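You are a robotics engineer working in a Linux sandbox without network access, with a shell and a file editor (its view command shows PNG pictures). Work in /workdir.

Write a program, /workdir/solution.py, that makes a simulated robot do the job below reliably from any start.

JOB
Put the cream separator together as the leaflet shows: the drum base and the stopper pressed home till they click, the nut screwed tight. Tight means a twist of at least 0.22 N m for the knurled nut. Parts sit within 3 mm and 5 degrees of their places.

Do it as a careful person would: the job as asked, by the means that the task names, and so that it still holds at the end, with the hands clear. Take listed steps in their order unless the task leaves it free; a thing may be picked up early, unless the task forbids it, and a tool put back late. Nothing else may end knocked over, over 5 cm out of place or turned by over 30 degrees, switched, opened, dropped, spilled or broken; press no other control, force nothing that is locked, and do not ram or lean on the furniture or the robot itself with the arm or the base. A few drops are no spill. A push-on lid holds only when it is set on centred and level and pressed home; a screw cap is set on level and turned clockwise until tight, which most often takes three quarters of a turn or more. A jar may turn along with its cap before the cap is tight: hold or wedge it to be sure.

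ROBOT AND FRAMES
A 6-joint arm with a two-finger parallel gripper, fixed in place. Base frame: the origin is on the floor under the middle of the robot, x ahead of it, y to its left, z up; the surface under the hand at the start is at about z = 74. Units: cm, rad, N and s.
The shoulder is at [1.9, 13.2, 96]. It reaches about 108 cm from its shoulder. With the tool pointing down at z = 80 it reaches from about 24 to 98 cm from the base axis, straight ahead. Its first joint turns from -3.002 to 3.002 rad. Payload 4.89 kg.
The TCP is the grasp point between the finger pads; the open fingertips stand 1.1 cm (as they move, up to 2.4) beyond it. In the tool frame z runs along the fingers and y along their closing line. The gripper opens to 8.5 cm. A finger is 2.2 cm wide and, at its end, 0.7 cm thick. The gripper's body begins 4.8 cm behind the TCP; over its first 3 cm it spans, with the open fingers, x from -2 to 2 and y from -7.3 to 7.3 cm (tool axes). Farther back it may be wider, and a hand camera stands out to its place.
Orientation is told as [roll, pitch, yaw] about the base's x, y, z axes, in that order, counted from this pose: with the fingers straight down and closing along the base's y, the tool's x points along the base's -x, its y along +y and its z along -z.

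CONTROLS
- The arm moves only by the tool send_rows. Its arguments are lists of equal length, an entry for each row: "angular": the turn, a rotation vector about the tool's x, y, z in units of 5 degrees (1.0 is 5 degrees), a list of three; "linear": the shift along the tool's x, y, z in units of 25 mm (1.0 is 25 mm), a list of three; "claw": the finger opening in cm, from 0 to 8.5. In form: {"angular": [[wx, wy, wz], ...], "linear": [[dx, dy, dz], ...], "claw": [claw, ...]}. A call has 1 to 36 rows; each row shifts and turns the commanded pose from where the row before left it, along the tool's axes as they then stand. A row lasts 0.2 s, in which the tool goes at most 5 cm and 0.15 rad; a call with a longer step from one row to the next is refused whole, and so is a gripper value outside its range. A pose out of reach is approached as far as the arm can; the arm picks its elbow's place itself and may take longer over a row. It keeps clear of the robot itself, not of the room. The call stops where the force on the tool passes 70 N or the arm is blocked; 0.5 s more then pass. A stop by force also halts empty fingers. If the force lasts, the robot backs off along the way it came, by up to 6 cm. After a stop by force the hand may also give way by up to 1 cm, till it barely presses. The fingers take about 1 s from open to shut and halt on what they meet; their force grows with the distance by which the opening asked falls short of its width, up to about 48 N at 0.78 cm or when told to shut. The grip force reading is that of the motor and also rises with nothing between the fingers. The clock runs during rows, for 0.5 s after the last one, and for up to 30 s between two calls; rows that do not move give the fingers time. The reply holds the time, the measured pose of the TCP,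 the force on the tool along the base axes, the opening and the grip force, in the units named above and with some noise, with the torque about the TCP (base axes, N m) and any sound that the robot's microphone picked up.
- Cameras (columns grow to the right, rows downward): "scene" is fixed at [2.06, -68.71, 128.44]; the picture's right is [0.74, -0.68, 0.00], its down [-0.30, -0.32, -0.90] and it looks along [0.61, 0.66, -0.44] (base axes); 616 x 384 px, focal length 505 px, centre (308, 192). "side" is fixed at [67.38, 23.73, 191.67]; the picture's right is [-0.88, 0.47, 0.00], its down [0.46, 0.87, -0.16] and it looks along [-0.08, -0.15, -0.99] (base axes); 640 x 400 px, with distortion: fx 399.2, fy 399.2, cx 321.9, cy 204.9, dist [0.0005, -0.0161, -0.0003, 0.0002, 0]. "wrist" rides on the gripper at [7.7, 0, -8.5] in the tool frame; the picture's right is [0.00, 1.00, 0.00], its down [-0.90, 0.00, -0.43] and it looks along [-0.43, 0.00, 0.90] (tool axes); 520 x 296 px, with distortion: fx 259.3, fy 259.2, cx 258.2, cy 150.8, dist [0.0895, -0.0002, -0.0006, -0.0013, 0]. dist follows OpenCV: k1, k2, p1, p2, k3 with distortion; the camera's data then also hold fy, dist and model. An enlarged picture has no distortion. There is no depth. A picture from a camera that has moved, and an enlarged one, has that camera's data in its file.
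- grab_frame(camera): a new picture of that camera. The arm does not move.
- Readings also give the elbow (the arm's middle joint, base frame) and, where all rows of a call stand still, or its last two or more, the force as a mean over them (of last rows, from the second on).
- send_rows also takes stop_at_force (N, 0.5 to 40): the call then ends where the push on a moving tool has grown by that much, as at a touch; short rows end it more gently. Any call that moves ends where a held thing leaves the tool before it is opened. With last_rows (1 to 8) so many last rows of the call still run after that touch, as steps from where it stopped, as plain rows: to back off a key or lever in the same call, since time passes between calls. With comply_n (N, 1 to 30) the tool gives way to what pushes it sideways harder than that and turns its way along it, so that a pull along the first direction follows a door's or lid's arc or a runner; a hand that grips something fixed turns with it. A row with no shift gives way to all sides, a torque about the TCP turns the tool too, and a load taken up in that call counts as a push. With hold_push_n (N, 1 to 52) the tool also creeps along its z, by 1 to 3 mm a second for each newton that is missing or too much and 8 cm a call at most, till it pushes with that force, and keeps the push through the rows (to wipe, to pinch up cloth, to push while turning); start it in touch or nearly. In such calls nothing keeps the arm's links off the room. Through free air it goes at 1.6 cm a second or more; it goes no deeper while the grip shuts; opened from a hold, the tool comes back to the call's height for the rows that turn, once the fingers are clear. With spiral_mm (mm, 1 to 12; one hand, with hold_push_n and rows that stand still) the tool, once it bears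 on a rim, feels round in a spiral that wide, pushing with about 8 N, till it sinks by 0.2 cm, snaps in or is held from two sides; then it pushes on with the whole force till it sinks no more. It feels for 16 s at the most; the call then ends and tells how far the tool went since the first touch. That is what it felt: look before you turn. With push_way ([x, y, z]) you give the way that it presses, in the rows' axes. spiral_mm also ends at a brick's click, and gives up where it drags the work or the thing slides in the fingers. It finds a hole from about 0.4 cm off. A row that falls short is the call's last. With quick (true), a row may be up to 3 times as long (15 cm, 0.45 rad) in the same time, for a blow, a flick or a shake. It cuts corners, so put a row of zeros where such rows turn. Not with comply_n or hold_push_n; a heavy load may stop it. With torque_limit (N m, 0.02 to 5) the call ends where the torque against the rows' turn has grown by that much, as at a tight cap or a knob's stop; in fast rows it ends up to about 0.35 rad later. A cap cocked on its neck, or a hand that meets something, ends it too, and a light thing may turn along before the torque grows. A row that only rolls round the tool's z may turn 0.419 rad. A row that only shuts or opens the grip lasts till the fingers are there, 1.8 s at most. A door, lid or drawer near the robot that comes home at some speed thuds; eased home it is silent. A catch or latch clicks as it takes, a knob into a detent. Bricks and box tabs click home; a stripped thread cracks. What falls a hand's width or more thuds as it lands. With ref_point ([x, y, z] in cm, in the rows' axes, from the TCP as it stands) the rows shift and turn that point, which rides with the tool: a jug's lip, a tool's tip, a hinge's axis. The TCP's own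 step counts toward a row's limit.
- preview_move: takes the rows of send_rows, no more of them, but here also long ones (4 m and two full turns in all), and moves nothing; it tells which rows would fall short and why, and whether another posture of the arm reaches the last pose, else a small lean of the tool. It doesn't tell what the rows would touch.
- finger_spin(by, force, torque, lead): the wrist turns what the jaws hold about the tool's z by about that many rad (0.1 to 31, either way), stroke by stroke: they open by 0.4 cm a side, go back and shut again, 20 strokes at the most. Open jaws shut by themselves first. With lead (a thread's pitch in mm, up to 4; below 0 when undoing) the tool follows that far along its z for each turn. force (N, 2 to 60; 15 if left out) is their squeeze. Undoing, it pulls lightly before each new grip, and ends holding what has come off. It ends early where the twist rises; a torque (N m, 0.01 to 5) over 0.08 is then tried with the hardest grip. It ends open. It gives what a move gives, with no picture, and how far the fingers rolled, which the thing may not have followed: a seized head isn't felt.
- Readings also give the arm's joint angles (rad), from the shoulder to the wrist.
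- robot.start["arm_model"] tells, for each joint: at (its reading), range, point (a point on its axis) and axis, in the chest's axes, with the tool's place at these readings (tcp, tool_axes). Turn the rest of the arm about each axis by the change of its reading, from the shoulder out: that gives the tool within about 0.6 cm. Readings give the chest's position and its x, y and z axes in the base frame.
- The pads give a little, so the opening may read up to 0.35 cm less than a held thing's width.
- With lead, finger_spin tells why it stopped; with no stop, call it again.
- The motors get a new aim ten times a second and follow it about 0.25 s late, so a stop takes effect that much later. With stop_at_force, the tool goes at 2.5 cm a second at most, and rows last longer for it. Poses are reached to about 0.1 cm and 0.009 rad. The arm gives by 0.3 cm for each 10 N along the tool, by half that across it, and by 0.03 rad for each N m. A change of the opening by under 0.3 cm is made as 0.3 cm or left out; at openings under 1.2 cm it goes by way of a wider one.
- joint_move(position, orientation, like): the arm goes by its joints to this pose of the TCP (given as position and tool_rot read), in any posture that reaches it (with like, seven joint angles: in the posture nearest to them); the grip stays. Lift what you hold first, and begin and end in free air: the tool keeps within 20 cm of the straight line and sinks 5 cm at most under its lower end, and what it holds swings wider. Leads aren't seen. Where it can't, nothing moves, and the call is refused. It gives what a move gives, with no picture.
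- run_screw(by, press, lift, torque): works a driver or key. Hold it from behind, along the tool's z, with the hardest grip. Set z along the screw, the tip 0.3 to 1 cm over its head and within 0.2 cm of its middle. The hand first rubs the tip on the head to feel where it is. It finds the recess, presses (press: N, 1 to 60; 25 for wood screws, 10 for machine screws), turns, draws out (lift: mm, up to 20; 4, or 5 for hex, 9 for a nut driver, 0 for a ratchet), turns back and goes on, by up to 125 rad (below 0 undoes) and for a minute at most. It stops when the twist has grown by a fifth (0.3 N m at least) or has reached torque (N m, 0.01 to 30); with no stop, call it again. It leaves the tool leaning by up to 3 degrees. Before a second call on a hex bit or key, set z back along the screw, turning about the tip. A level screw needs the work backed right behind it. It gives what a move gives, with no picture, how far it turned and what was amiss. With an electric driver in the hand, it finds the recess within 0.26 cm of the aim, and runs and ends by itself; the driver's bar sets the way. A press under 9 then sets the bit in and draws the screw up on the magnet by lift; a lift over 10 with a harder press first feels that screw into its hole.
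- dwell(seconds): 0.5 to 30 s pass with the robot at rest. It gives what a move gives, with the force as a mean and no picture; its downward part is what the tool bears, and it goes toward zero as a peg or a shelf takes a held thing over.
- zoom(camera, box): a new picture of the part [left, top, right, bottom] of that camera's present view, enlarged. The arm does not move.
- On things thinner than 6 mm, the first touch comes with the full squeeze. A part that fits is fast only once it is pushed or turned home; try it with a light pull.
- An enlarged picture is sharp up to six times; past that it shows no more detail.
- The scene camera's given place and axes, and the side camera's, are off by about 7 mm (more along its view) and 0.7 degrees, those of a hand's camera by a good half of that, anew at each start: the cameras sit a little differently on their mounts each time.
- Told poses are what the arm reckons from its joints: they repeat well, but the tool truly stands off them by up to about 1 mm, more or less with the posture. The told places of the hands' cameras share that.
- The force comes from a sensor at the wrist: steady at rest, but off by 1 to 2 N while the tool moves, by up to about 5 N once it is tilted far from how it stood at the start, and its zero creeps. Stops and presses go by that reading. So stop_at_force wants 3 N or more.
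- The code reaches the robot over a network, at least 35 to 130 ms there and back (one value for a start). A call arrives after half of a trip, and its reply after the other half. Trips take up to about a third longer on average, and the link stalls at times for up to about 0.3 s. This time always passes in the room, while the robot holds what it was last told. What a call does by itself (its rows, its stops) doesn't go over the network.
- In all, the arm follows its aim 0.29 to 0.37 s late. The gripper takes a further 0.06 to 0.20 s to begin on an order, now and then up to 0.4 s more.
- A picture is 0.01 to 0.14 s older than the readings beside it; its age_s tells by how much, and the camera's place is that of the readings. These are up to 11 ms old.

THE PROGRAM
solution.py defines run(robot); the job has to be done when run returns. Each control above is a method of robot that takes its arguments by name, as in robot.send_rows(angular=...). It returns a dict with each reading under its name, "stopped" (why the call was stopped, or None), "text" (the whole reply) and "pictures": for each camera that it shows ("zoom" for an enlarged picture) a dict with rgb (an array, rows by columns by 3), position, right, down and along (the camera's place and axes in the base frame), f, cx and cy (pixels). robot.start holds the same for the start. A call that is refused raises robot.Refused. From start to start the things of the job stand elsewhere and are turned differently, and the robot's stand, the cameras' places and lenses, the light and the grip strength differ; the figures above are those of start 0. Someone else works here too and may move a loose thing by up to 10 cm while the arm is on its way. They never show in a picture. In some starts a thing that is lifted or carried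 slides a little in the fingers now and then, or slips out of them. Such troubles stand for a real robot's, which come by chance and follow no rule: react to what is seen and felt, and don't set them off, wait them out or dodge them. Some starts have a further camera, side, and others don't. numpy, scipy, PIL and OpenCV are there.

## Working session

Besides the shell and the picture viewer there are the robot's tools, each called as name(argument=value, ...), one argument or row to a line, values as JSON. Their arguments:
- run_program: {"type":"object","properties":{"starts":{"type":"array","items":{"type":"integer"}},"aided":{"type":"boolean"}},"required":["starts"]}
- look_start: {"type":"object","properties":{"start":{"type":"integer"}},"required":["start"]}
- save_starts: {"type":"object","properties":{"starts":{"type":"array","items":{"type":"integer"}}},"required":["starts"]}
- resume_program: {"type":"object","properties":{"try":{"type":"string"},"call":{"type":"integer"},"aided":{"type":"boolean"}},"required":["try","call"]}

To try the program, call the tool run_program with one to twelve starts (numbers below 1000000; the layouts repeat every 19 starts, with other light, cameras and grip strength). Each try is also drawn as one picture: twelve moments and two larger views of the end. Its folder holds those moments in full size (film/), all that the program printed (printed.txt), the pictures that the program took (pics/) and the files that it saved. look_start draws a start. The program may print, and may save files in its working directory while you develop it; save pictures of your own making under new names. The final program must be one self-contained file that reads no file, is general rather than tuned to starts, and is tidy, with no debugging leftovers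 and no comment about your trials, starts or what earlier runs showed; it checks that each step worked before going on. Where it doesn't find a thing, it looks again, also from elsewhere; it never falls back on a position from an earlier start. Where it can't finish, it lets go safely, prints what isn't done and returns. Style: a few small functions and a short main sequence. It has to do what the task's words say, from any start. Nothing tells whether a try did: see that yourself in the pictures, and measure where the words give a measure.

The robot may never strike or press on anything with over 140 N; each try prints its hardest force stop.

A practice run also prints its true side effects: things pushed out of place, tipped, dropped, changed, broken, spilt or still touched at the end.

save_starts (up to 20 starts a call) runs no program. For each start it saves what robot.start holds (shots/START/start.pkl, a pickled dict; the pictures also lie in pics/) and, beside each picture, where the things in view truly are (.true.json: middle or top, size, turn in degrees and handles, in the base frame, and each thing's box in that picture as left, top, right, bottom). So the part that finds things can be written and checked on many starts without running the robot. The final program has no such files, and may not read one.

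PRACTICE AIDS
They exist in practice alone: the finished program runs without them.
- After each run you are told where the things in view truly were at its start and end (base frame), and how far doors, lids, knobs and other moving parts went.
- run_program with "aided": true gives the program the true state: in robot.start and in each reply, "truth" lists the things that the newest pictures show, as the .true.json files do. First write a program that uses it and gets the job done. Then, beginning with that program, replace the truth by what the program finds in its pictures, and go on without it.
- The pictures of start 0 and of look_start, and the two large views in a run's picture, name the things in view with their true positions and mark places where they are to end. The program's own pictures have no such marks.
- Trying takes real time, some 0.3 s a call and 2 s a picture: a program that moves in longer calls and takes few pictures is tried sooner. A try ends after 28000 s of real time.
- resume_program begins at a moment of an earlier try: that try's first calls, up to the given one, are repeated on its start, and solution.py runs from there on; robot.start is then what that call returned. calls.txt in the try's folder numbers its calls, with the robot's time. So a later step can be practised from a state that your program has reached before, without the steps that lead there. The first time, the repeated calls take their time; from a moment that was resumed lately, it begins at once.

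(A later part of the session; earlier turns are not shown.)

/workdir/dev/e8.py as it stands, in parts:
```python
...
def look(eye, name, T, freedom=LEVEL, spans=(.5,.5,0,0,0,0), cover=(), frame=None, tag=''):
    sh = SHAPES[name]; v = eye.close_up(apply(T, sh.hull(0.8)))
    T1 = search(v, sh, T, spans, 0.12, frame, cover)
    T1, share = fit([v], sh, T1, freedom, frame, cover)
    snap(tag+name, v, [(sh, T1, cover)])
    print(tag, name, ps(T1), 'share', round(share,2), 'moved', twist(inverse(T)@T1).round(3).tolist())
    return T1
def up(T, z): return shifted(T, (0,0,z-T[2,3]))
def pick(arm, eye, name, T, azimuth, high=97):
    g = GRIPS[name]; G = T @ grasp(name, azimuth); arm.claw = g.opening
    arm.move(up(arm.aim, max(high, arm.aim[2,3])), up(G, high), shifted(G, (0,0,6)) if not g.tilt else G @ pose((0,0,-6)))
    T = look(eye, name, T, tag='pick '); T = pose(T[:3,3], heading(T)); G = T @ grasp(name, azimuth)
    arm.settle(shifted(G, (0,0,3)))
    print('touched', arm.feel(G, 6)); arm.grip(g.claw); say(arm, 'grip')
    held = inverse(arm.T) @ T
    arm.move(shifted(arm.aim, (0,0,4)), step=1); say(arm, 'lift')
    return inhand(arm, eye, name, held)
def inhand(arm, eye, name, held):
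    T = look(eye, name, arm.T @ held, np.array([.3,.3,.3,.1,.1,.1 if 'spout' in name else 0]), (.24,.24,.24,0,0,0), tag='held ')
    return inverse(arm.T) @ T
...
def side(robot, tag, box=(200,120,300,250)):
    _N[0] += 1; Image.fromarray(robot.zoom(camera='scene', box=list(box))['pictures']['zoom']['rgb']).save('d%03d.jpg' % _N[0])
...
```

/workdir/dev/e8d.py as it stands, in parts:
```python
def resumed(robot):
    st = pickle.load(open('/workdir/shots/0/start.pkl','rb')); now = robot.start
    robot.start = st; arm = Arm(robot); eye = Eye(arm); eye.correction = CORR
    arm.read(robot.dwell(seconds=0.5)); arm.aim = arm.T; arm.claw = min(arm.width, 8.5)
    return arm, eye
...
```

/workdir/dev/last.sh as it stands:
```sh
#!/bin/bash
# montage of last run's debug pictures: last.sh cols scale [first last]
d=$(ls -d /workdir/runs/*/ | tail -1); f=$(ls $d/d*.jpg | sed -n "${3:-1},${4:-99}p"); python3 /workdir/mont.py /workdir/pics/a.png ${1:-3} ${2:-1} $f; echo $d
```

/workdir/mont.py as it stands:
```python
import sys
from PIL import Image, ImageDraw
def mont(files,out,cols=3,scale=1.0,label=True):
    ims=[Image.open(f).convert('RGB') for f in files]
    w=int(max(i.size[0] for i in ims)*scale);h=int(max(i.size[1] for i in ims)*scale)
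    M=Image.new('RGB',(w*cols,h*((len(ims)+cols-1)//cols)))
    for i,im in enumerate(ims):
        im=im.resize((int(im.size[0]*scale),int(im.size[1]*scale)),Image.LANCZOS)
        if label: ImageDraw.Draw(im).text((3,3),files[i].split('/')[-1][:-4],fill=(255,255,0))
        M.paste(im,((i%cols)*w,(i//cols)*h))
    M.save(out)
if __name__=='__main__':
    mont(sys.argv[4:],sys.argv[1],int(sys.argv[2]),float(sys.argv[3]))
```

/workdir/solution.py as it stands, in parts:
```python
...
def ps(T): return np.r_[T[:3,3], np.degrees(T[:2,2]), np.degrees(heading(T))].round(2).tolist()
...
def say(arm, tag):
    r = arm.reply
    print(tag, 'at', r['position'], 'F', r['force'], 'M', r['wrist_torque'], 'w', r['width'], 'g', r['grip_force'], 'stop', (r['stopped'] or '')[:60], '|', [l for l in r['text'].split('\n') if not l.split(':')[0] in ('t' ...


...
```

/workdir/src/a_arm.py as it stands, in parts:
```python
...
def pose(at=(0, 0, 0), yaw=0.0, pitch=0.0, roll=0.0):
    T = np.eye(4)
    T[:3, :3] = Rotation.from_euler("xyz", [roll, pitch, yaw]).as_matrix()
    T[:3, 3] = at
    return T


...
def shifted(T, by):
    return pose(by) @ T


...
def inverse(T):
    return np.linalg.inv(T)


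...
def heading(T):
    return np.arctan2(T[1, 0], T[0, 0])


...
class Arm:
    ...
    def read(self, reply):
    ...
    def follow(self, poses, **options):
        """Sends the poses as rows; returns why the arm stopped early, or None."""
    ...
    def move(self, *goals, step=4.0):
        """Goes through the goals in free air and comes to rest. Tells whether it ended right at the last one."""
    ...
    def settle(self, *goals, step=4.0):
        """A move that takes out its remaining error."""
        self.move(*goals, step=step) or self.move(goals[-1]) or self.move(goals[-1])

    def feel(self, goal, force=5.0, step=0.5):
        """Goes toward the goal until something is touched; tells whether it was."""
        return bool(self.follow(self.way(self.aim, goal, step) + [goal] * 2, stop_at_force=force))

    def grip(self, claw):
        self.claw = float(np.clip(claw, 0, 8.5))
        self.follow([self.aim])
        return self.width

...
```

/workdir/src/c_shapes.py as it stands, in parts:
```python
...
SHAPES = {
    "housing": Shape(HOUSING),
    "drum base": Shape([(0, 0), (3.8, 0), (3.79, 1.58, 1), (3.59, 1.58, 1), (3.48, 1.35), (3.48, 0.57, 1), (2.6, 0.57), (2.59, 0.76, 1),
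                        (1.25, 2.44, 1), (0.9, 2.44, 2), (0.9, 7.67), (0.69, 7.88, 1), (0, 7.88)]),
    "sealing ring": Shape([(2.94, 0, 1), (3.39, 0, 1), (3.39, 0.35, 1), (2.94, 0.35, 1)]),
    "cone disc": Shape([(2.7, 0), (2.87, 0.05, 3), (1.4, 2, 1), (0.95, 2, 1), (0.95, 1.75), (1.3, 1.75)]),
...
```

resume_program(
  try="013_start0",
  call=22,
)

```text
start 0: the program ran to its end; ended at 69 s after 23 calls; force stops 0; side effects: none; picture: runs/014_start0/film.png
truly, at the start (base frame, cm): sealing ring middle [59.7, 40.6, 75.9], turned -94.0 degrees; cone disc middle [40.4, 47.1, 77.1], turned -91.0 degrees; cone disc middle [40.2, 38.6, 77.1], turned -91.0 degrees; cone disc middle [40.0, 30.1, 77.1], turned -91.0 degrees; cone disc middle [39.9, 21.6, 77.1], turned -91.0 degrees; cone disc middle [48.9, 46.9, 77.1], turned -91.0 degrees; cone disc middle [48.7, 38.4, 77.1], turned -91.0 degrees; cone disc middle [48.5, 29.9, 77.1], turned -91.0 degrees; top disc middle [48.4, 21.4, 77.5], turned -91.0 degrees; drum hood middle [69.4, 23.4, 77.0], turned -169.0 degrees; skim milk spout middle [43.9, -10.1, 76.9], turned 91.0 degrees; cream spout middle [49.0, -28.0, 76.1], turned 180.0 degrees; float chamber middle [68.1, -1.3, 75.9], turned -83.0 degrees; yellow float middle [67.5, 15.0, 74.8], turned 91.0 degrees; milk bowl middle [76.3, -30.3, 77.5], turned -106.0 degrees; drum base middle [58.7, 15.6, 77.9], turned 100.0 degrees
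truly, at the end (base frame, cm): sealing ring middle [53.9, 5.0, 83.1], turned -88.0 degrees; cone disc middle [40.4, 47.1, 77.1], turned -91.0 degrees; cone disc middle [40.2, 38.6, 77.1], turned -91.0 degrees; cone disc middle [40.0, 30.1, 77.1], turned -91.0 degrees; cone disc middle [39.9, 21.6, 77.1], turned -91.0 degrees; cone disc middle [48.9, 46.9, 77.1], turned -91.0 degrees; cone disc middle [48.7, 38.4, 77.1], turned -91.0 degrees; cone disc middle [48.5, 29.9, 77.1], turned -91.0 degrees; top disc middle [48.4, 21.4, 77.5], turned -91.0 degrees; drum hood middle [69.4, 23.4, 77.0], turned -169.0 degrees; skim milk spout middle [43.9, -10.1, 76.9], turned 91.0 degrees; cream spout middle [49.0, -28.0, 76.1], turned 180.0 degrees; float chamber middle [68.1, -1.3, 75.9], turned -83.0 degrees; yellow float middle [67.5, 15.0, 74.8], turned 91.0 degrees; milk bowl middle [76.3, -30.3, 77.5], turned -106.0 degrees; drum base middle [54.0, 5.0, 86.3], turned 100.0 degrees
pick  sealing ring [59.67, 40.58, 75.69, 0.01, -0.01, 0.0] share 0.92 moved [0.01, -0.036, -0.033, 0.0, 0.0, 0.0]
touched False
grip at [56.7, 41.68, 78.05] F [-1.7, -1.5, -0.2] M [0.2, -0.19, 0.21] w 0.43 g 44.5 stop  | []
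lift at [56.66, 41.68, 82.03] F [-1.4, -1.5, -1.5] M [0.08, -0.15, 0.15] w 0.43 g 44.1 stop  | []
held  sealing ring [59.76, 40.84, 79.79, -2.68, -0.0, -0.0] share 0.99 moved [0.128, 0.251, 0.125, 0.0, -0.047, -0.0]
held  sealing ring [54.11, 5.0, 91.22, -0.63, 0.16, 0.08] share 0.95 moved [0.008, 0.013, -0.046, -0.001, -0.01, -0.0]
[-0.03, 0.0, 1.49, 6.97, -0.44, 0.11]
True [-0.02, -0.0, 1.13, 7.0, -0.2, 0.12]
feel at [51.36, 5.8, 86.33] F [-1.8, -1.1, -0.2] M [0.12, -0.21, 0.23] w 0.43 g 44.6 stop stopped in row 13: the force on the tool changed by as much  | []
seat  sealing ring [53.92, 5.02, 83.19, 0.4, 0.16, -0.0] share 0.39 moved [-0.109, 0.027, 0.229, -0.003, 0.007, -0.0]
```

```bash
cd /workdir && dev/last.sh 3 0.9
```

```text
/workdir/runs/014_start0/
```

View /workdir/pics/a.png

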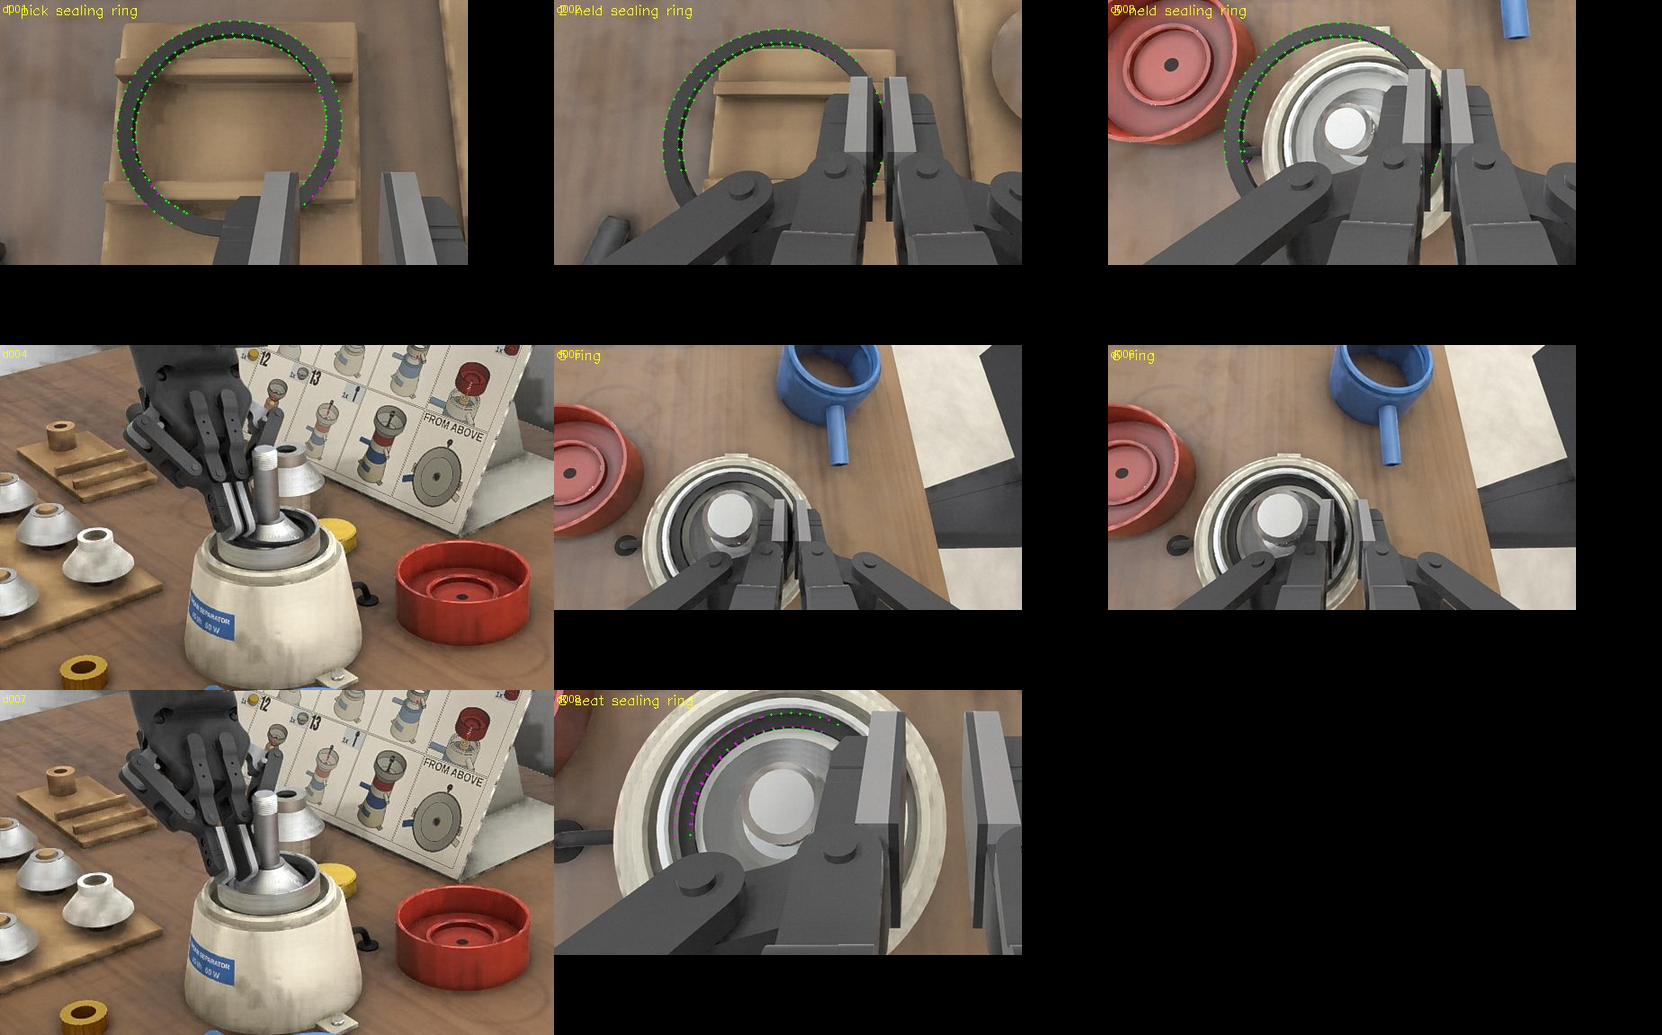

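```bash
cd /workdir && tail -2 runs/014_start0/calls.txt; python3 - <<'E'
s=open('dev/e8d.py').read()
open('dev/e8.py','a').write(s[:s.index('def run')])
E
cat > dev/e8e.py <<'E'

def run(robot):
    arm, eye = resumed(robot)
    B = pose((54.03,4.99,82.39))
    spots = [(48.5,29.9),(48.7,38.4),(48.9,46.9),(39.9,21.6),(40,30.1),(40.2,38.6),(40.4,47.1),(48.4,21.4)]
    level = 0.8
    for k, xy in enumerate(spots):
        name = 'top disc' if k == 7 else 'cone disc'
        held = pick(arm, eye, name, pose((*xy,76.15)), np.radians([89,-1,20,89,89,89,89,89][k]))
        R = B @ pose((0,0,max(2.15, level+.5)), [0,0,0,0,0,0,0,0][k] + heading(arm.T@held)); goal = R @ inverse(held)
        arm.move(up(arm.aim, 97)); arm.settle(up(goal, 97), shifted(goal, (0,0,8.3-R[2,3]+B[2,3])))
        held = inhand(arm, eye, name, held); goal = R @ inverse(held)
        arm.settle(up(goal, arm.T[2,3]-1.5), step=1.5)
        print(arm.feel(goal, 4, 0.5), ps(inverse(B)@arm.T@held)); say(arm, 'feel')
        arm.grip(6.6); arm.move(shifted(arm.aim, (0,0,7)))
        T = look(eye, name, B @ pose((0,0,level+.15)), np.array([.1,.1,.5,.05,.05,0]), (0,0,.6,0,0,0), cover=[(SHAPES['drum base'], B)], tag='seat ')
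        level = T[2,3]-B[2,3]; print('LEVEL', level)
    side(robot, '')
E
sed -i 's/arm.move(shifted(arm.aim, (0,0,4)), step=1); say(arm, .lift.)/arm.move(shifted(arm.aim, (0,0,4)), step=1)/' dev/e8.py
sed -i 's/print(tag, name, ps(T1), .share., round(share,2), .moved., twist(inverse(T)@T1).round(3).tolist())/print(tag, name, ps(T1), round(share,2), twist(inverse(T)@T1)[:3].round(2).tolist())/' dev/e8.py
cat src/a_arm.py src/b_eye.py src/c_shapes.py dev/hook.py dev/e8.py dev/e8e.py > solution.py
```

```text
44 68.9 s send_rows
45 69.0 s zoom
```

resume_program(
  try="014_start0",
  call=44,
)

```text
start 0: the program ran to its end; ended at 272 s after 125 calls; force stops 0; side effects: none; picture: runs/015_start0/film.png
truly, at the start (base frame, cm): sealing ring middle [59.7, 40.6, 75.9], turned -94.0 degrees; cone disc middle [40.4, 47.1, 77.1], turned -91.0 degrees; cone disc middle [40.2, 38.6, 77.1], turned -91.0 degrees; cone disc middle [40.0, 30.1, 77.1], turned -91.0 degrees; cone disc middle [39.9, 21.6, 77.1], turned -91.0 degrees; cone disc middle [48.9, 46.9, 77.1], turned -91.0 degrees; cone disc middle [48.7, 38.4, 77.1], turned -91.0 degrees; cone disc middle [48.5, 29.9, 77.1], turned -91.0 degrees; top disc middle [48.4, 21.4, 77.5], turned -91.0 degrees; drum hood middle [69.4, 23.4, 77.0], turned -169.0 degrees; skim milk spout middle [43.9, -10.1, 76.9], turned 91.0 degrees; cream spout middle [49.0, -28.0, 76.1], turned 180.0 degrees; float chamber middle [68.1, -1.3, 75.9], turned -83.0 degrees; yellow float middle [67.5, 15.0, 74.8], turned 91.0 degrees; milk bowl middle [76.3, -30.3, 77.5], turned -106.0 degrees; drum base middle [58.7, 15.6, 77.9], turned 100.0 degrees
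truly, at the end (base frame, cm): sealing ring middle [53.9, 5.0, 83.1], turned -88.0 degrees; cone disc middle [53.9, 5.0, 86.3], turned -91.0 degrees; cone disc middle [53.9, 5.0, 86.0], turned -90.0 degrees; cone disc middle [53.9, 5.0, 85.6], turned -90.0 degrees; cone disc middle [53.9, 5.0, 85.2], turned -90.0 degrees; cone disc middle [54.0, 5.0, 84.9], turned -91.0 degrees; cone disc middle [54.0, 5.0, 84.5], turned -90.0 degrees; cone disc middle [54.0, 5.0, 84.1], turned -91.0 degrees; top disc middle [54.0, 5.0, 87.1], turned -90.0 degrees; drum hood middle [69.4, 23.4, 77.0], turned -169.0 degrees; skim milk spout middle [43.9, -10.1, 76.9], turned 91.0 degrees; cream spout middle [49.0, -28.0, 76.1], turned 180.0 degrees; float chamber middle [68.1, -1.3, 75.9], turned -83.0 degrees; yellow float middle [67.5, 15.0, 74.8], turned 91.0 degrees; milk bowl middle [76.3, -30.3, 77.5], turned -106.0 degrees; drum base middle [54.0, 5.0, 86.3], turned 100.0 degrees
6, -0.0] 0.85 [-0.06, 0.07, 0.21]
LEVEL 1.9380825395954844
pick  cone disc [40.09, 30.15, 76.21, -0.04, -0.49, -0.0] 0.86 [0.09, 0.05, 0.06]
touched False
grip at [40.06, 30.17, 77.84] F [0.0, 0.3, 0.9] M [-0.05, 0.01, 0.03] w 5.47 g 46.7 stop  | []
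held  cone disc [40.07, 30.16, 80.18, -0.03, -1.29, -0.0] 0.78 [-0.04, 0.07, -0.02]
held  cone disc [54.07, 5.01, 90.65, 0.3, -0.3, 0.11] 0.76 [-0.0, -0.02, -0.01]
False [0.02, -0.02, 2.41, -0.15, 0.11, 0.06]
feel at [54.05, 5.0, 86.46] F [-0.4, -0.1, 0.8] M [0.03, -0.05, 0.04] w 5.47 g 46.7 stop  | []
seat  cone disc [53.97, 5.02, 84.68, -0.45, -0.83, -0.0] 0.76 [-0.06, 0.03, 0.2]
LEVEL 2.289115320091227
pick  cone disc [40.23, 38.65, 76.2, 0.02, -0.48, 0.0] 0.88 [0.03, 0.05, 0.05]
touched False
grip at [40.25, 38.63, 77.91] F [-0.1, 0.0, 1.3] M [0.0, 0.0, 0.04] w 5.47 g 46.7 stop  | []
held  cone disc [40.19, 38.64, 80.13, 0.04, -1.06, -0.0] 0.77 [-0.01, 0.01, -0.0]
held  cone disc [54.1, 4.98, 90.71, -0.19, -0.59, 0.0] 0.74 [0.03, 0.04, -0.01]
False [0.01, -0.03, 2.82, -0.18, 0.1, 0.0]
feel at [54.05, 4.95, 86.93] F [-0.3, 0.0, 0.8] M [0.0, -0.03, 0.04] w 5.47 g 46.8 stop  | []
seat  cone disc [53.97, 5.04, 85.08, -0.31, -1.24, -0.01] 0.74 [-0.06, 0.05, 0.25]
LEVEL 2.6903471348911268
pick  cone disc [40.39, 47.15, 76.2, -0.0, -0.44, 0.0] 0.91 [-0.01, 0.05, 0.05]
touched False
grip at [40.39, 47.13, 77.87] F [0.2, -0.1, 0.7] M [0.01, 0.05, 0.03] w 5.47 g 46.3 stop  | []
held  cone disc [40.38, 47.17, 80.13, 0.26, -1.47, 0.0] 0.76 [-0.02, 0.03, -0.01]
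held  cone disc [54.08, 4.98, 90.69, -0.07, -0.28, 0.12] 0.71 [-0.01, -0.0, -0.03]
True [0.07, 0.02, 5.87, -0.07, -0.33, 0.12]
feel at [54.12, 5.01, 89.97] F [-0.7, 0.0, 0.1] M [-0.01, -0.02, 0.02] w 5.47 g 47.0 stop stopped in row 4: the force on the tool changed by as much a | []
seat  cone disc [53.96, 5.02, 85.4, -0.22, -0.66, -0.0] 0.76 [-0.07, 0.03, 0.17]
LEVEL 3.007674973271847
pick  top disc [48.44, 21.47, 76.22, 0.0, -0.31, 0.0] 0.92 [0.04, 0.07, 0.07]
touched False
grip at [48.45, 21.45, 77.85] F [0.0, 0.0, 0.9] M [-0.02, 0.02, 0.03] w 5.47 g 46.4 stop  | []
held  top disc [48.44, 21.47, 80.18, -0.72, -0.51, -0.0] 0.72 [0.03, 0.01, 0.0]
held  top disc [54.02, 5.05, 90.66, -0.02, -0.13, 0.06] 0.79 [-0.02, 0.01, -0.03]
False [-0.02, -0.0, 3.5, -0.02, -0.13, 0.06]
feel at [54.03, 4.95, 87.54] F [0.1, 0.0, 0.7] M [0.0, 0.03, 0.04] w 5.47 g 46.6 stop  | []
seat  top disc [53.95, 5.03, 85.82, 1.19, -0.08, 0.0] 0.8 [-0.08, 0.04, 0.27]
LEVEL 3.4264641032169862
```

```bash
cd /workdir && d=$(ls -d runs/*/ | tail -1); cut -c1-130 $d/printed.txt | head -40; python3 mont.py pics/a.png 4 0.8 $d/d00[1-8].jpg $d/d02[5-9].jpg $d/d03*.jpg
```

```text
pick  cone disc [48.58, 29.97, 76.19, 0.0, -0.41, -0.0] 0.87 [0.08, 0.07, 0.04]
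touched False
grip at [48.63, 29.96, 77.84] F [0.3, 0.5, 1.0] M [-0.06, 0.04, 0.02] w 5.47 g 45.6 stop  | []
held  cone disc [48.61, 30.0, 80.22, -0.63, -1.07, -0.01] 0.74 [0.04, 0.0, 0.04]
held  cone disc [54.08, 5.0, 90.62, -0.1, -0.65, -0.01] 0.75 [0.0, 0.03, -0.07]
False [0.01, -0.04, 2.16, 0.09, 0.37, -0.07]
feel at [54.07, 4.96, 86.23] F [0.2, 0.0, 0.6] M [0.0, 0.03, 0.02] w 5.47 g 45.3 stop  | []
seat  cone disc [54.02, 5.04, 83.21, -2.34, -0.08, -0.0] 0.82 [-0.01, 0.05, -0.13]
LEVEL 0.8150292838407438
pick  cone disc [48.79, 38.4, 76.21, -0.38, 0.01, 0.0] 0.94 [0.09, 0.0, 0.06]
touched False
grip at [48.83, 38.39, 77.85] F [0.4, -0.3, 0.5] M [0.03, 0.05, 0.03] w 5.76 g 46.3 stop  | []
held  cone disc [48.79, 38.39, 80.21, -0.73, -0.11, -0.0] 0.83 [0.01, -0.01, 0.03]
held  cone disc [53.98, 4.99, 90.67, 0.02, -0.4, -0.0] 0.79 [0.0, -0.0, -0.0]
False [0.02, -0.0, 2.19, -0.08, 0.29, 0.01]
feel at [54.09, 5.01, 86.18] F [0.2, -0.3, 0.7] M [0.04, 0.03, 0.02] w 5.76 g 46.5 stop  | []
seat  cone disc [54.07, 4.97, 83.64, -2.18, -0.3, -0.01] 0.81 [0.04, -0.02, 0.28]
LEVEL 1.245154135110056
pick  cone disc [48.95, 46.92, 76.18, -0.35, -0.2, -0.0] 0.95 [0.05, 0.02, 0.03]
touched False
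grip at [48.99, 46.85, 77.78] F [0.2, 0.0, 0.8] M [0.01, 0.02, 0.02] w 5.56 g 47.1 stop  | []
held  cone disc [49.04, 46.89, 80.22, -1.38, 0.28, -0.0] 0.78 [0.06, -0.07, -0.01]
held  cone disc [54.09, 5.0, 90.71, 0.17, -0.1, 0.03] 0.82 [-0.02, -0.02, 0.02]
False [0.06, -0.0, 2.1, 0.17, -0.1, 0.03]
feel at [54.12, 4.99, 86.08] F [0.0, 0.2, 0.5] M [-0.03, 0.0, 0.04] w 5.56 g 46.3 stop  | []
seat  cone disc [54.07, 4.97, 83.97, -2.09, 1.31, 0.03] 0.9 [0.04, -0.02, 0.18]
LEVEL 1.5781203437634872
pick  cone disc [39.92, 21.65, 76.18, 0.01, -0.46, -0.0] 0.86 [0.02, 0.05, 0.03]
touched False
grip at [39.97, 21.63, 77.83] F [-0.1, -0.1, 0.6] M [0.01, -0.01, 0.02] w 5.47 g 46.9 stop  | []
held  cone disc [39.95, 21.65, 80.19, -0.47, -1.32, -0.01] 0.73 [0.05, -0.02, 0.05]
held  cone disc [54.02, 4.99, 90.68, 0.08, -0.24, -0.01] 0.7 [-0.01, 0.0, -0.02]
False [-0.04, 0.03, 2.12, -0.2, 0.05, 0.0]
feel at [54.01, 5.06, 86.13] F [0.1, -0.5, 0.7] M [0.09, 0.02, 0.03] w 5.47 g 47.0 stop  | []
seat  cone disc [53.97, 5.06, 84.33, -0.03, -0.86, -0.0] 0.85 [-0.06, 0.07, 0.21]
LEVEL 1.9380825395954844
pick  cone disc [40.09, 30.15, 76.21, -0.04, -0.49, -0.0] 0.86 [0.09, 0.05, 0.06]
touched False
grip at [40.06, 30.17, 77.84] F [0.0, 0.3, 0.9] M [-0.05, 0.01, 0.03] w 5.47 g 46.7 stop  | []
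held  cone disc [40.07, 30.16, 80.18, -0.03, -1.29, -0.0] 0.78 [-0.04, 0.07, -0.02]
```

View /workdir/pics/a.png

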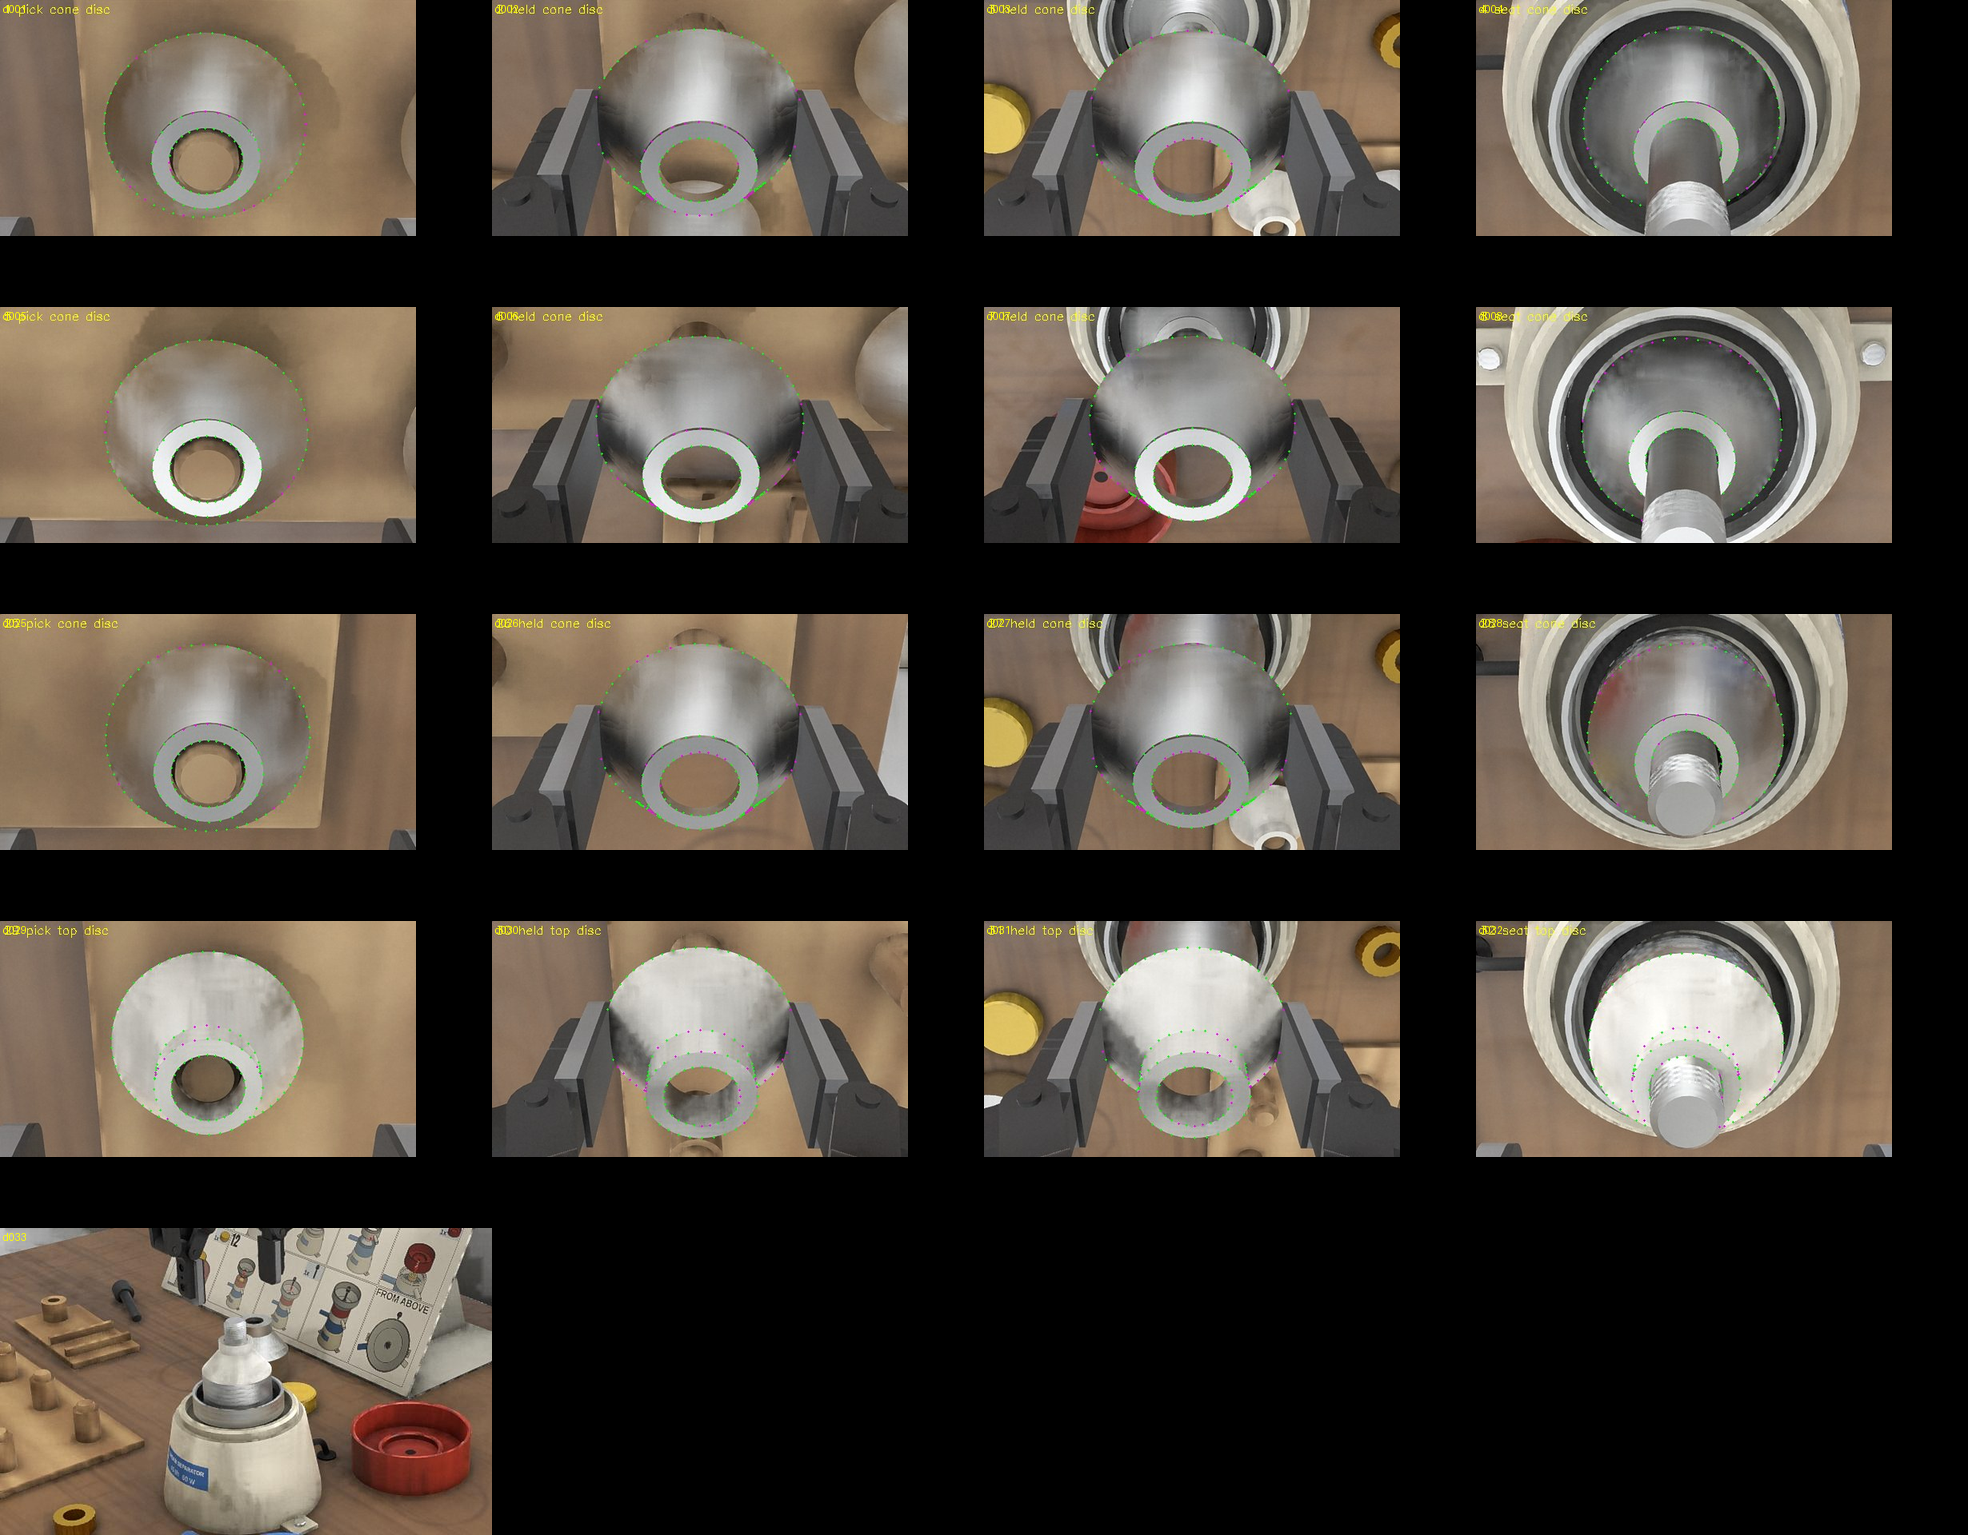

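```bash
cd /workdir && tail -3 runs/015_start0/calls.txt
cat > dev/e8f.py <<'E'

def run(robot):
    arm, eye = resumed(robot)
    B = pose((54.0,5.0,82.39))
    held = pick(arm, eye, 'hood', pose((69.42,23.46,74.05)), 0.3)
    R = B @ pose((0,0,0.92), heading(arm.T@held)); goal = R @ inverse(held)
    arm.move(up(arm.aim, 100)); arm.settle(up(goal, 100), shifted(goal, (0,0,7.5)))
    held = inhand(arm, eye, 'hood', held); goal = R @ inverse(held)
    arm.settle(shifted(goal, (0,0,6)), step=1.5)
    print(arm.feel(shifted(goal,(0,0,-.5)), 6, 0.5), ps(inverse(B)@arm.T@held)); say(arm, 'feel')
    arm.grip(5); arm.move(shifted(arm.aim, (0,0,7)))
    T = look(eye, 'hood', R, np.array([.1,.1,.5,.05,.05,0]), (0,0,.6,0,0,0), cover=[(SHAPES['drum base'], B)], tag='seat '); print('LEVEL', T[2,3]-B[2,3])
    held = pick(arm, eye, 'nut', pose((40.2,9.56,74.05)), 0.3)
    R = B @ pose((0,0,6.92), heading(arm.T@held)); goal = R @ inverse(held)
    arm.move(up(arm.aim, 100)); arm.settle(up(goal, 100), shifted(goal, (0,0,2)))
    held = inhand(arm, eye, 'nut', held); goal = R @ inverse(held)
    arm.settle(shifted(goal, (0,0,1.5)), step=1.5)
    print(arm.feel(shifted(goal,(0,0,-.5)), 4, 0.25), ps(inverse(B)@arm.T@held)); say(arm, 'feel'); side(robot, '')
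    for k in range(4):
        arm.read(robot.finger_spin(by=6.3, force=20, torque=0.35, lead=2)); arm.aim = arm.T; say(arm, 'spin'); print(arm.reply['stopped'])
        T = look(eye, 'nut', R, np.array([.1,.1,.5,.05,.05,0]), (0,0,.9,0,0,0), cover=[(SHAPES['drum base'], B)], tag='seat '); print('LEVEL', T[2,3]-B[2,3])
    side(robot, '')
E
cat src/a_arm.py src/b_eye.py src/c_shapes.py dev/hook.py dev/e8.py dev/e8f.py > solution.py
```

```text
167 271.7 s send_rows
168 271.8 s zoom
169 271.9 s zoom
```

resume_program(
  try="015_start0",
  call=167,
)

```text
start 0: the program ran to its end; ended at 428 s after 38 calls; force stops 0; side effects: none; picture: runs/016_start0/film.png
truly, at the start (base frame, cm): sealing ring middle [59.7, 40.6, 75.9], turned -94.0 degrees; cone disc middle [40.4, 47.1, 77.1], turned -91.0 degrees; cone disc middle [40.2, 38.6, 77.1], turned -91.0 degrees; cone disc middle [40.0, 30.1, 77.1], turned -91.0 degrees; cone disc middle [39.9, 21.6, 77.1], turned -91.0 degrees; cone disc middle [48.9, 46.9, 77.1], turned -91.0 degrees; cone disc middle [48.7, 38.4, 77.1], turned -91.0 degrees; cone disc middle [48.5, 29.9, 77.1], turned -91.0 degrees; top disc middle [48.4, 21.4, 77.5], turned -91.0 degrees; drum hood middle [69.4, 23.4, 77.0], turned -169.0 degrees; skim milk spout middle [43.9, -10.1, 76.9], turned 91.0 degrees; cream spout middle [49.0, -28.0, 76.1], turned 180.0 degrees; float chamber middle [68.1, -1.3, 75.9], turned -83.0 degrees; yellow float middle [67.5, 15.0, 74.8], turned 91.0 degrees; milk bowl middle [76.3, -30.3, 77.5], turned -106.0 degrees; drum base middle [58.7, 15.6, 77.9], turned 100.0 degrees
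truly, at the end (base frame, cm): sealing ring middle [53.9, 5.0, 83.1], turned -87.0 degrees; cone disc middle [54.0, 5.0, 86.3], turned -92.0 degrees; cone disc middle [54.0, 5.0, 86.0], turned -90.0 degrees; cone disc middle [53.9, 5.0, 85.6], turned -90.0 degrees; cone disc middle [53.9, 5.0, 84.9], turned -90.0 degrees; cone disc middle [53.9, 5.0, 84.5], turned -90.0 degrees; cone disc middle [54.0, 5.0, 84.1], turned -91.0 degrees; drum hood middle [54.1, 5.0, 86.3], turned -175.0 degrees; skim milk spout middle [43.9, -10.1, 76.9], turned 91.0 degrees; cream spout middle [49.0, -28.0, 76.1], turned 180.0 degrees; float chamber middle [68.1, -1.3, 75.9], turned -83.0 degrees; yellow float middle [67.5, 15.0, 74.8], turned 91.0 degrees; milk bowl middle [76.3, -30.3, 77.5], turned -106.0 degrees; drum base middle [54.0, 5.0, 86.3], turned 100.0 degrees; knurled nut middle [54.0, 5.0, 90.2], turned 19.0 degrees; bowl stopper middle [68.7, 47.3, 74.9], turned -180.0 degrees
pick  hood [69.47, 23.44, 74.09, 0.14, -0.07, 0.0] 0.83 [0.05, -0.02, 0.04]
touched False
grip at [69.42, 23.39, 81.47] F [-0.3, -0.2, 0.8] M [0.01, -0.04, 0.04] w 3.55 g 47.6 stop  | []
held  hood [69.47, 23.49, 78.1, 0.12, -0.03, 0.0] 0.9 [0.01, 0.0, 0.02]
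held  hood [53.95, 4.98, 90.84, 0.01, -0.09, -0.0] 0.85 [-0.0, -0.01, -0.02]
True [0.07, -0.04, 1.26, -0.15, 0.22, 0.06]
feel at [53.99, 4.96, 91.03] F [0.5, 0.0, 1.7] M [0.05, -0.03, 0.03] w 3.55 g 47.6 stop stopped in row 14: the force on the tool changed by as much  | []
seat  hood [54.15, 5.05, 83.68, -0.94, -1.45, -0.01] 0.82 [0.15, 0.05, 0.37]
LEVEL 1.2946079429544284
pick  nut [40.28, 9.56, 74.06, -0.01, 0.0, -0.0] 0.85 [0.08, -0.0, 0.01]
touched False
grip at [40.29, 9.55, 76.59] F [-0.1, -0.1, 0.6] M [-0.01, 0.0, 0.04] w 3.4 g 47.5 stop  | []
held  nut [40.32, 9.55, 78.08, -0.12, 0.05, 0.0] 0.83 [0.03, -0.01, 0.02]
held  nut [54.04, 5.06, 91.27, -0.12, -0.25, 0.0] 0.83 [-0.0, -0.01, -0.03]
True [0.05, -0.03, 7.8, -0.01, -0.21, 0.0]
feel at [54.03, 4.99, 92.74] F [-0.1, -0.2, 1.0] M [-0.02, -0.01, 0.02] w 3.4 g 47.5 stop stopped in row 4: the force on the tool changed by as much a | []
spin at [54.03, 4.98, 92.6] F [-0.4, -0.2, 0.2] M [0.03, -0.05, 0.03] w 5.08 g 0.1 stop  | ['fingers rolled: 6.283', 'strokes: 3']
None
seat  nut [53.95, 4.97, 90.11, -0.58, -0.13, -0.0] 0.76 [-0.05, -0.03, 0.8]
LEVEL 7.7193140129922
spin at [54.02, 4.98, 92.46] F [-0.1, -0.3, 0.2] M [0.05, 0.0, 0.03] w 5.08 g 0.0 stop  | ['fingers rolled: 6.283', 'strokes: 3']
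None
seat  nut [53.96, 4.97, 89.96, -0.98, -0.26, -0.0] 0.77 [-0.04, -0.03, 0.65]
LEVEL 7.566548380071481
spin at [53.98, 4.96, 92.35] F [0.0, 0.0, 0.5] M [0.01, 0.01, 0.04] w 5.08 g 0.1 stop  | ['fingers rolled: 6.283', 'strokes: 3']
None
seat  nut [53.97, 4.99, 89.81, -0.6, -0.6, -0.0] 0.76 [-0.03, -0.01, 0.5]
LEVEL 7.422747696524482
spin at [54.0, 4.98, 92.29] F [-0.2, -0.2, 0.4] M [0.03, -0.02, 0.03] w 5.08 g 0.1 stop  | ['fingers rolled: 6.283', 'strokes: 3']
None
seat  nut [53.96, 4.99, 89.68, -0.66, -0.14, -0.0] 0.76 [-0.04, -0.01, 0.37]
LEVEL 7.286927639109081
```

```bash
cd /workdir && dev/last.sh 4 0.7; head -12 $(ls -d runs/*/ | tail -1)printed.txt | cut -c1-150
```

```text
/workdir/runs/016_start0/
pick  hood [69.47, 23.44, 74.09, 0.14, -0.07, 0.0] 0.83 [0.05, -0.02, 0.04]
touched False
grip at [69.42, 23.39, 81.47] F [-0.3, -0.2, 0.8] M [0.01, -0.04, 0.04] w 3.55 g 47.6 stop  | []
held  hood [69.47, 23.49, 78.1, 0.12, -0.03, 0.0] 0.9 [0.01, 0.0, 0.02]
held  hood [53.95, 4.98, 90.84, 0.01, -0.09, -0.0] 0.85 [-0.0, -0.01, -0.02]
True [0.07, -0.04, 1.26, -0.15, 0.22, 0.06]
feel at [53.99, 4.96, 91.03] F [0.5, 0.0, 1.7] M [0.05, -0.03, 0.03] w 3.55 g 47.6 stop stopped in row 14: the force on the tool changed by as much  |
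seat  hood [54.15, 5.05, 83.68, -0.94, -1.45, -0.01] 0.82 [0.15, 0.05, 0.37]
LEVEL 1.2946079429544284
pick  nut [40.28, 9.56, 74.06, -0.01, 0.0, -0.0] 0.85 [0.08, -0.0, 0.01]
touched False
grip at [40.29, 9.55, 76.59] F [-0.1, -0.1, 0.6] M [-0.01, 0.0, 0.04] w 3.4 g 47.5 stop  | []
```

View /workdir/pics/a.png

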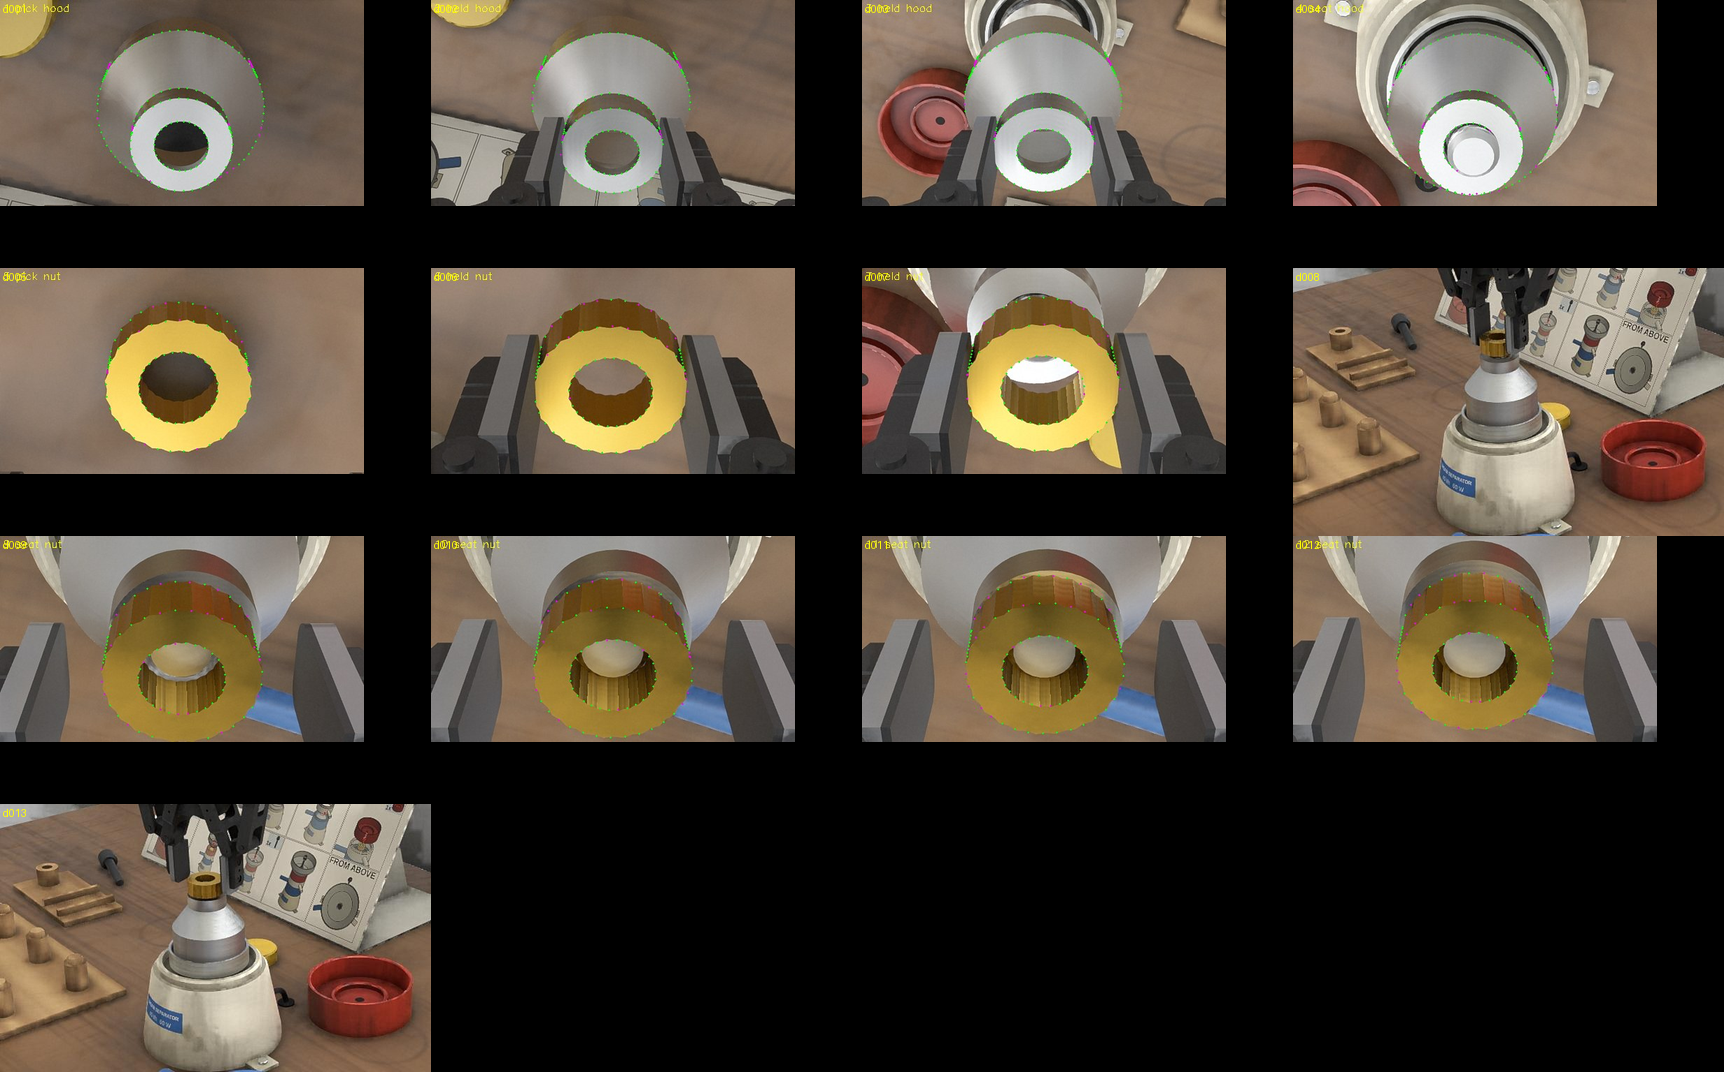

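```bash
cd /workdir && tail -2 runs/016_start0/calls.txt
cat > dev/e8g.py <<'E'

def run(robot):
    arm, eye = resumed(robot)
    B = pose((54.0,5.0,82.39)); R = B @ pose((0,0,6.92)); H = pose((54,5,74.08))
    for k in range(2):
        arm.read(robot.finger_spin(by=25, force=20, torque=0.35, lead=1.5)); arm.aim = arm.T; say(arm, 'spin'); print(arm.reply['stopped'], list(arm.reply))
        T = look(eye, 'nut', R, np.array([.1,.1,.5,.05,.05,0]), (0,0,.9,0,0,0), cover=[(SHAPES['drum base'], B)], tag='seat '); print('LEVEL', T[2,3]-B[2,3])
    arm.claw = 5.1; arm.move(shifted(arm.aim, (0,0,6)))
    below = [(SHAPES['housing'], H)]
    for name, T, az, level, yaw in (('skim milk spout', pose((43.91,-13.06,74.05), np.radians(91)), -np.pi/2-.3, 7.7, 110), ('cream spout', pose((51.23,-28.05,74.05), np.pi), 2.6, 12.67, -110),
            ('float chamber', pose((68.14,-1.29,74.05)), 0, 16.06, 0), ('float', pose((67.46,14.99,74.05)), 0, 17.38, 0), ('milk bowl', pose((76.32,-30.32,74.05)), 0.5, 19.05, 0)):
        held = pick(arm, eye, name, T, az, high=92)
        R = H @ pose((0,0,level), np.radians(yaw)); goal = R @ inverse(held); hi = max(goal[2,3] + 4, 74+20+(goal[2,3]-R[2,3]))
        arm.move(up(arm.aim, hi)); arm.settle(up(goal, hi))
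        held = inhand(arm, eye, name, held); goal = R @ inverse(held)
        arm.settle(shifted(goal, (0,0,1.5)), step=1.5)
        print(arm.feel(shifted(goal,(0,0,-1)), 6, 0.5), ps(inverse(H)@arm.T@held)); say(arm, 'feel')
        arm.follow([arm.aim]*8, hold_push_n=10, comply_n=2); print(ps(inverse(H)@arm.T@held)); say(arm, 'push')
        arm.follow([shifted(arm.aim,(0,0,.3))]*2)
        arm.grip(arm.width+1); arm.move(shifted(arm.aim, (0,0,8)))
        T = look(eye, name, R, np.array([.2,.2,.5,.05,.05,.1 if 'spout' in name else 0]), (0,0,.9,0,0,0), tag='seat '); print('LEVEL', T[2,3]-H[2,3])
    side(robot, '', (170,60,330,250))
E
sed -i "s/say(arm, 'grip')/print('w', arm.width)/; s/print('touched', arm.feel(G, 6)); /arm.feel(G, 6) and print('touched'); /" dev/e8.py
sed -i "s/    T = look(eye, name, T, tag='pick ');/    T = look(eye, name, T, LEVEL + [0,0,0,0,0,.1*('spout' in name)], tag='pick ');/" dev/e8.py
cat src/a_arm.py src/b_eye.py src/c_shapes.py dev/hook.py dev/e8.py dev/e8g.py > solution.py
```

```text
204 427.9 s zoom
205 428.0 s zoom
```

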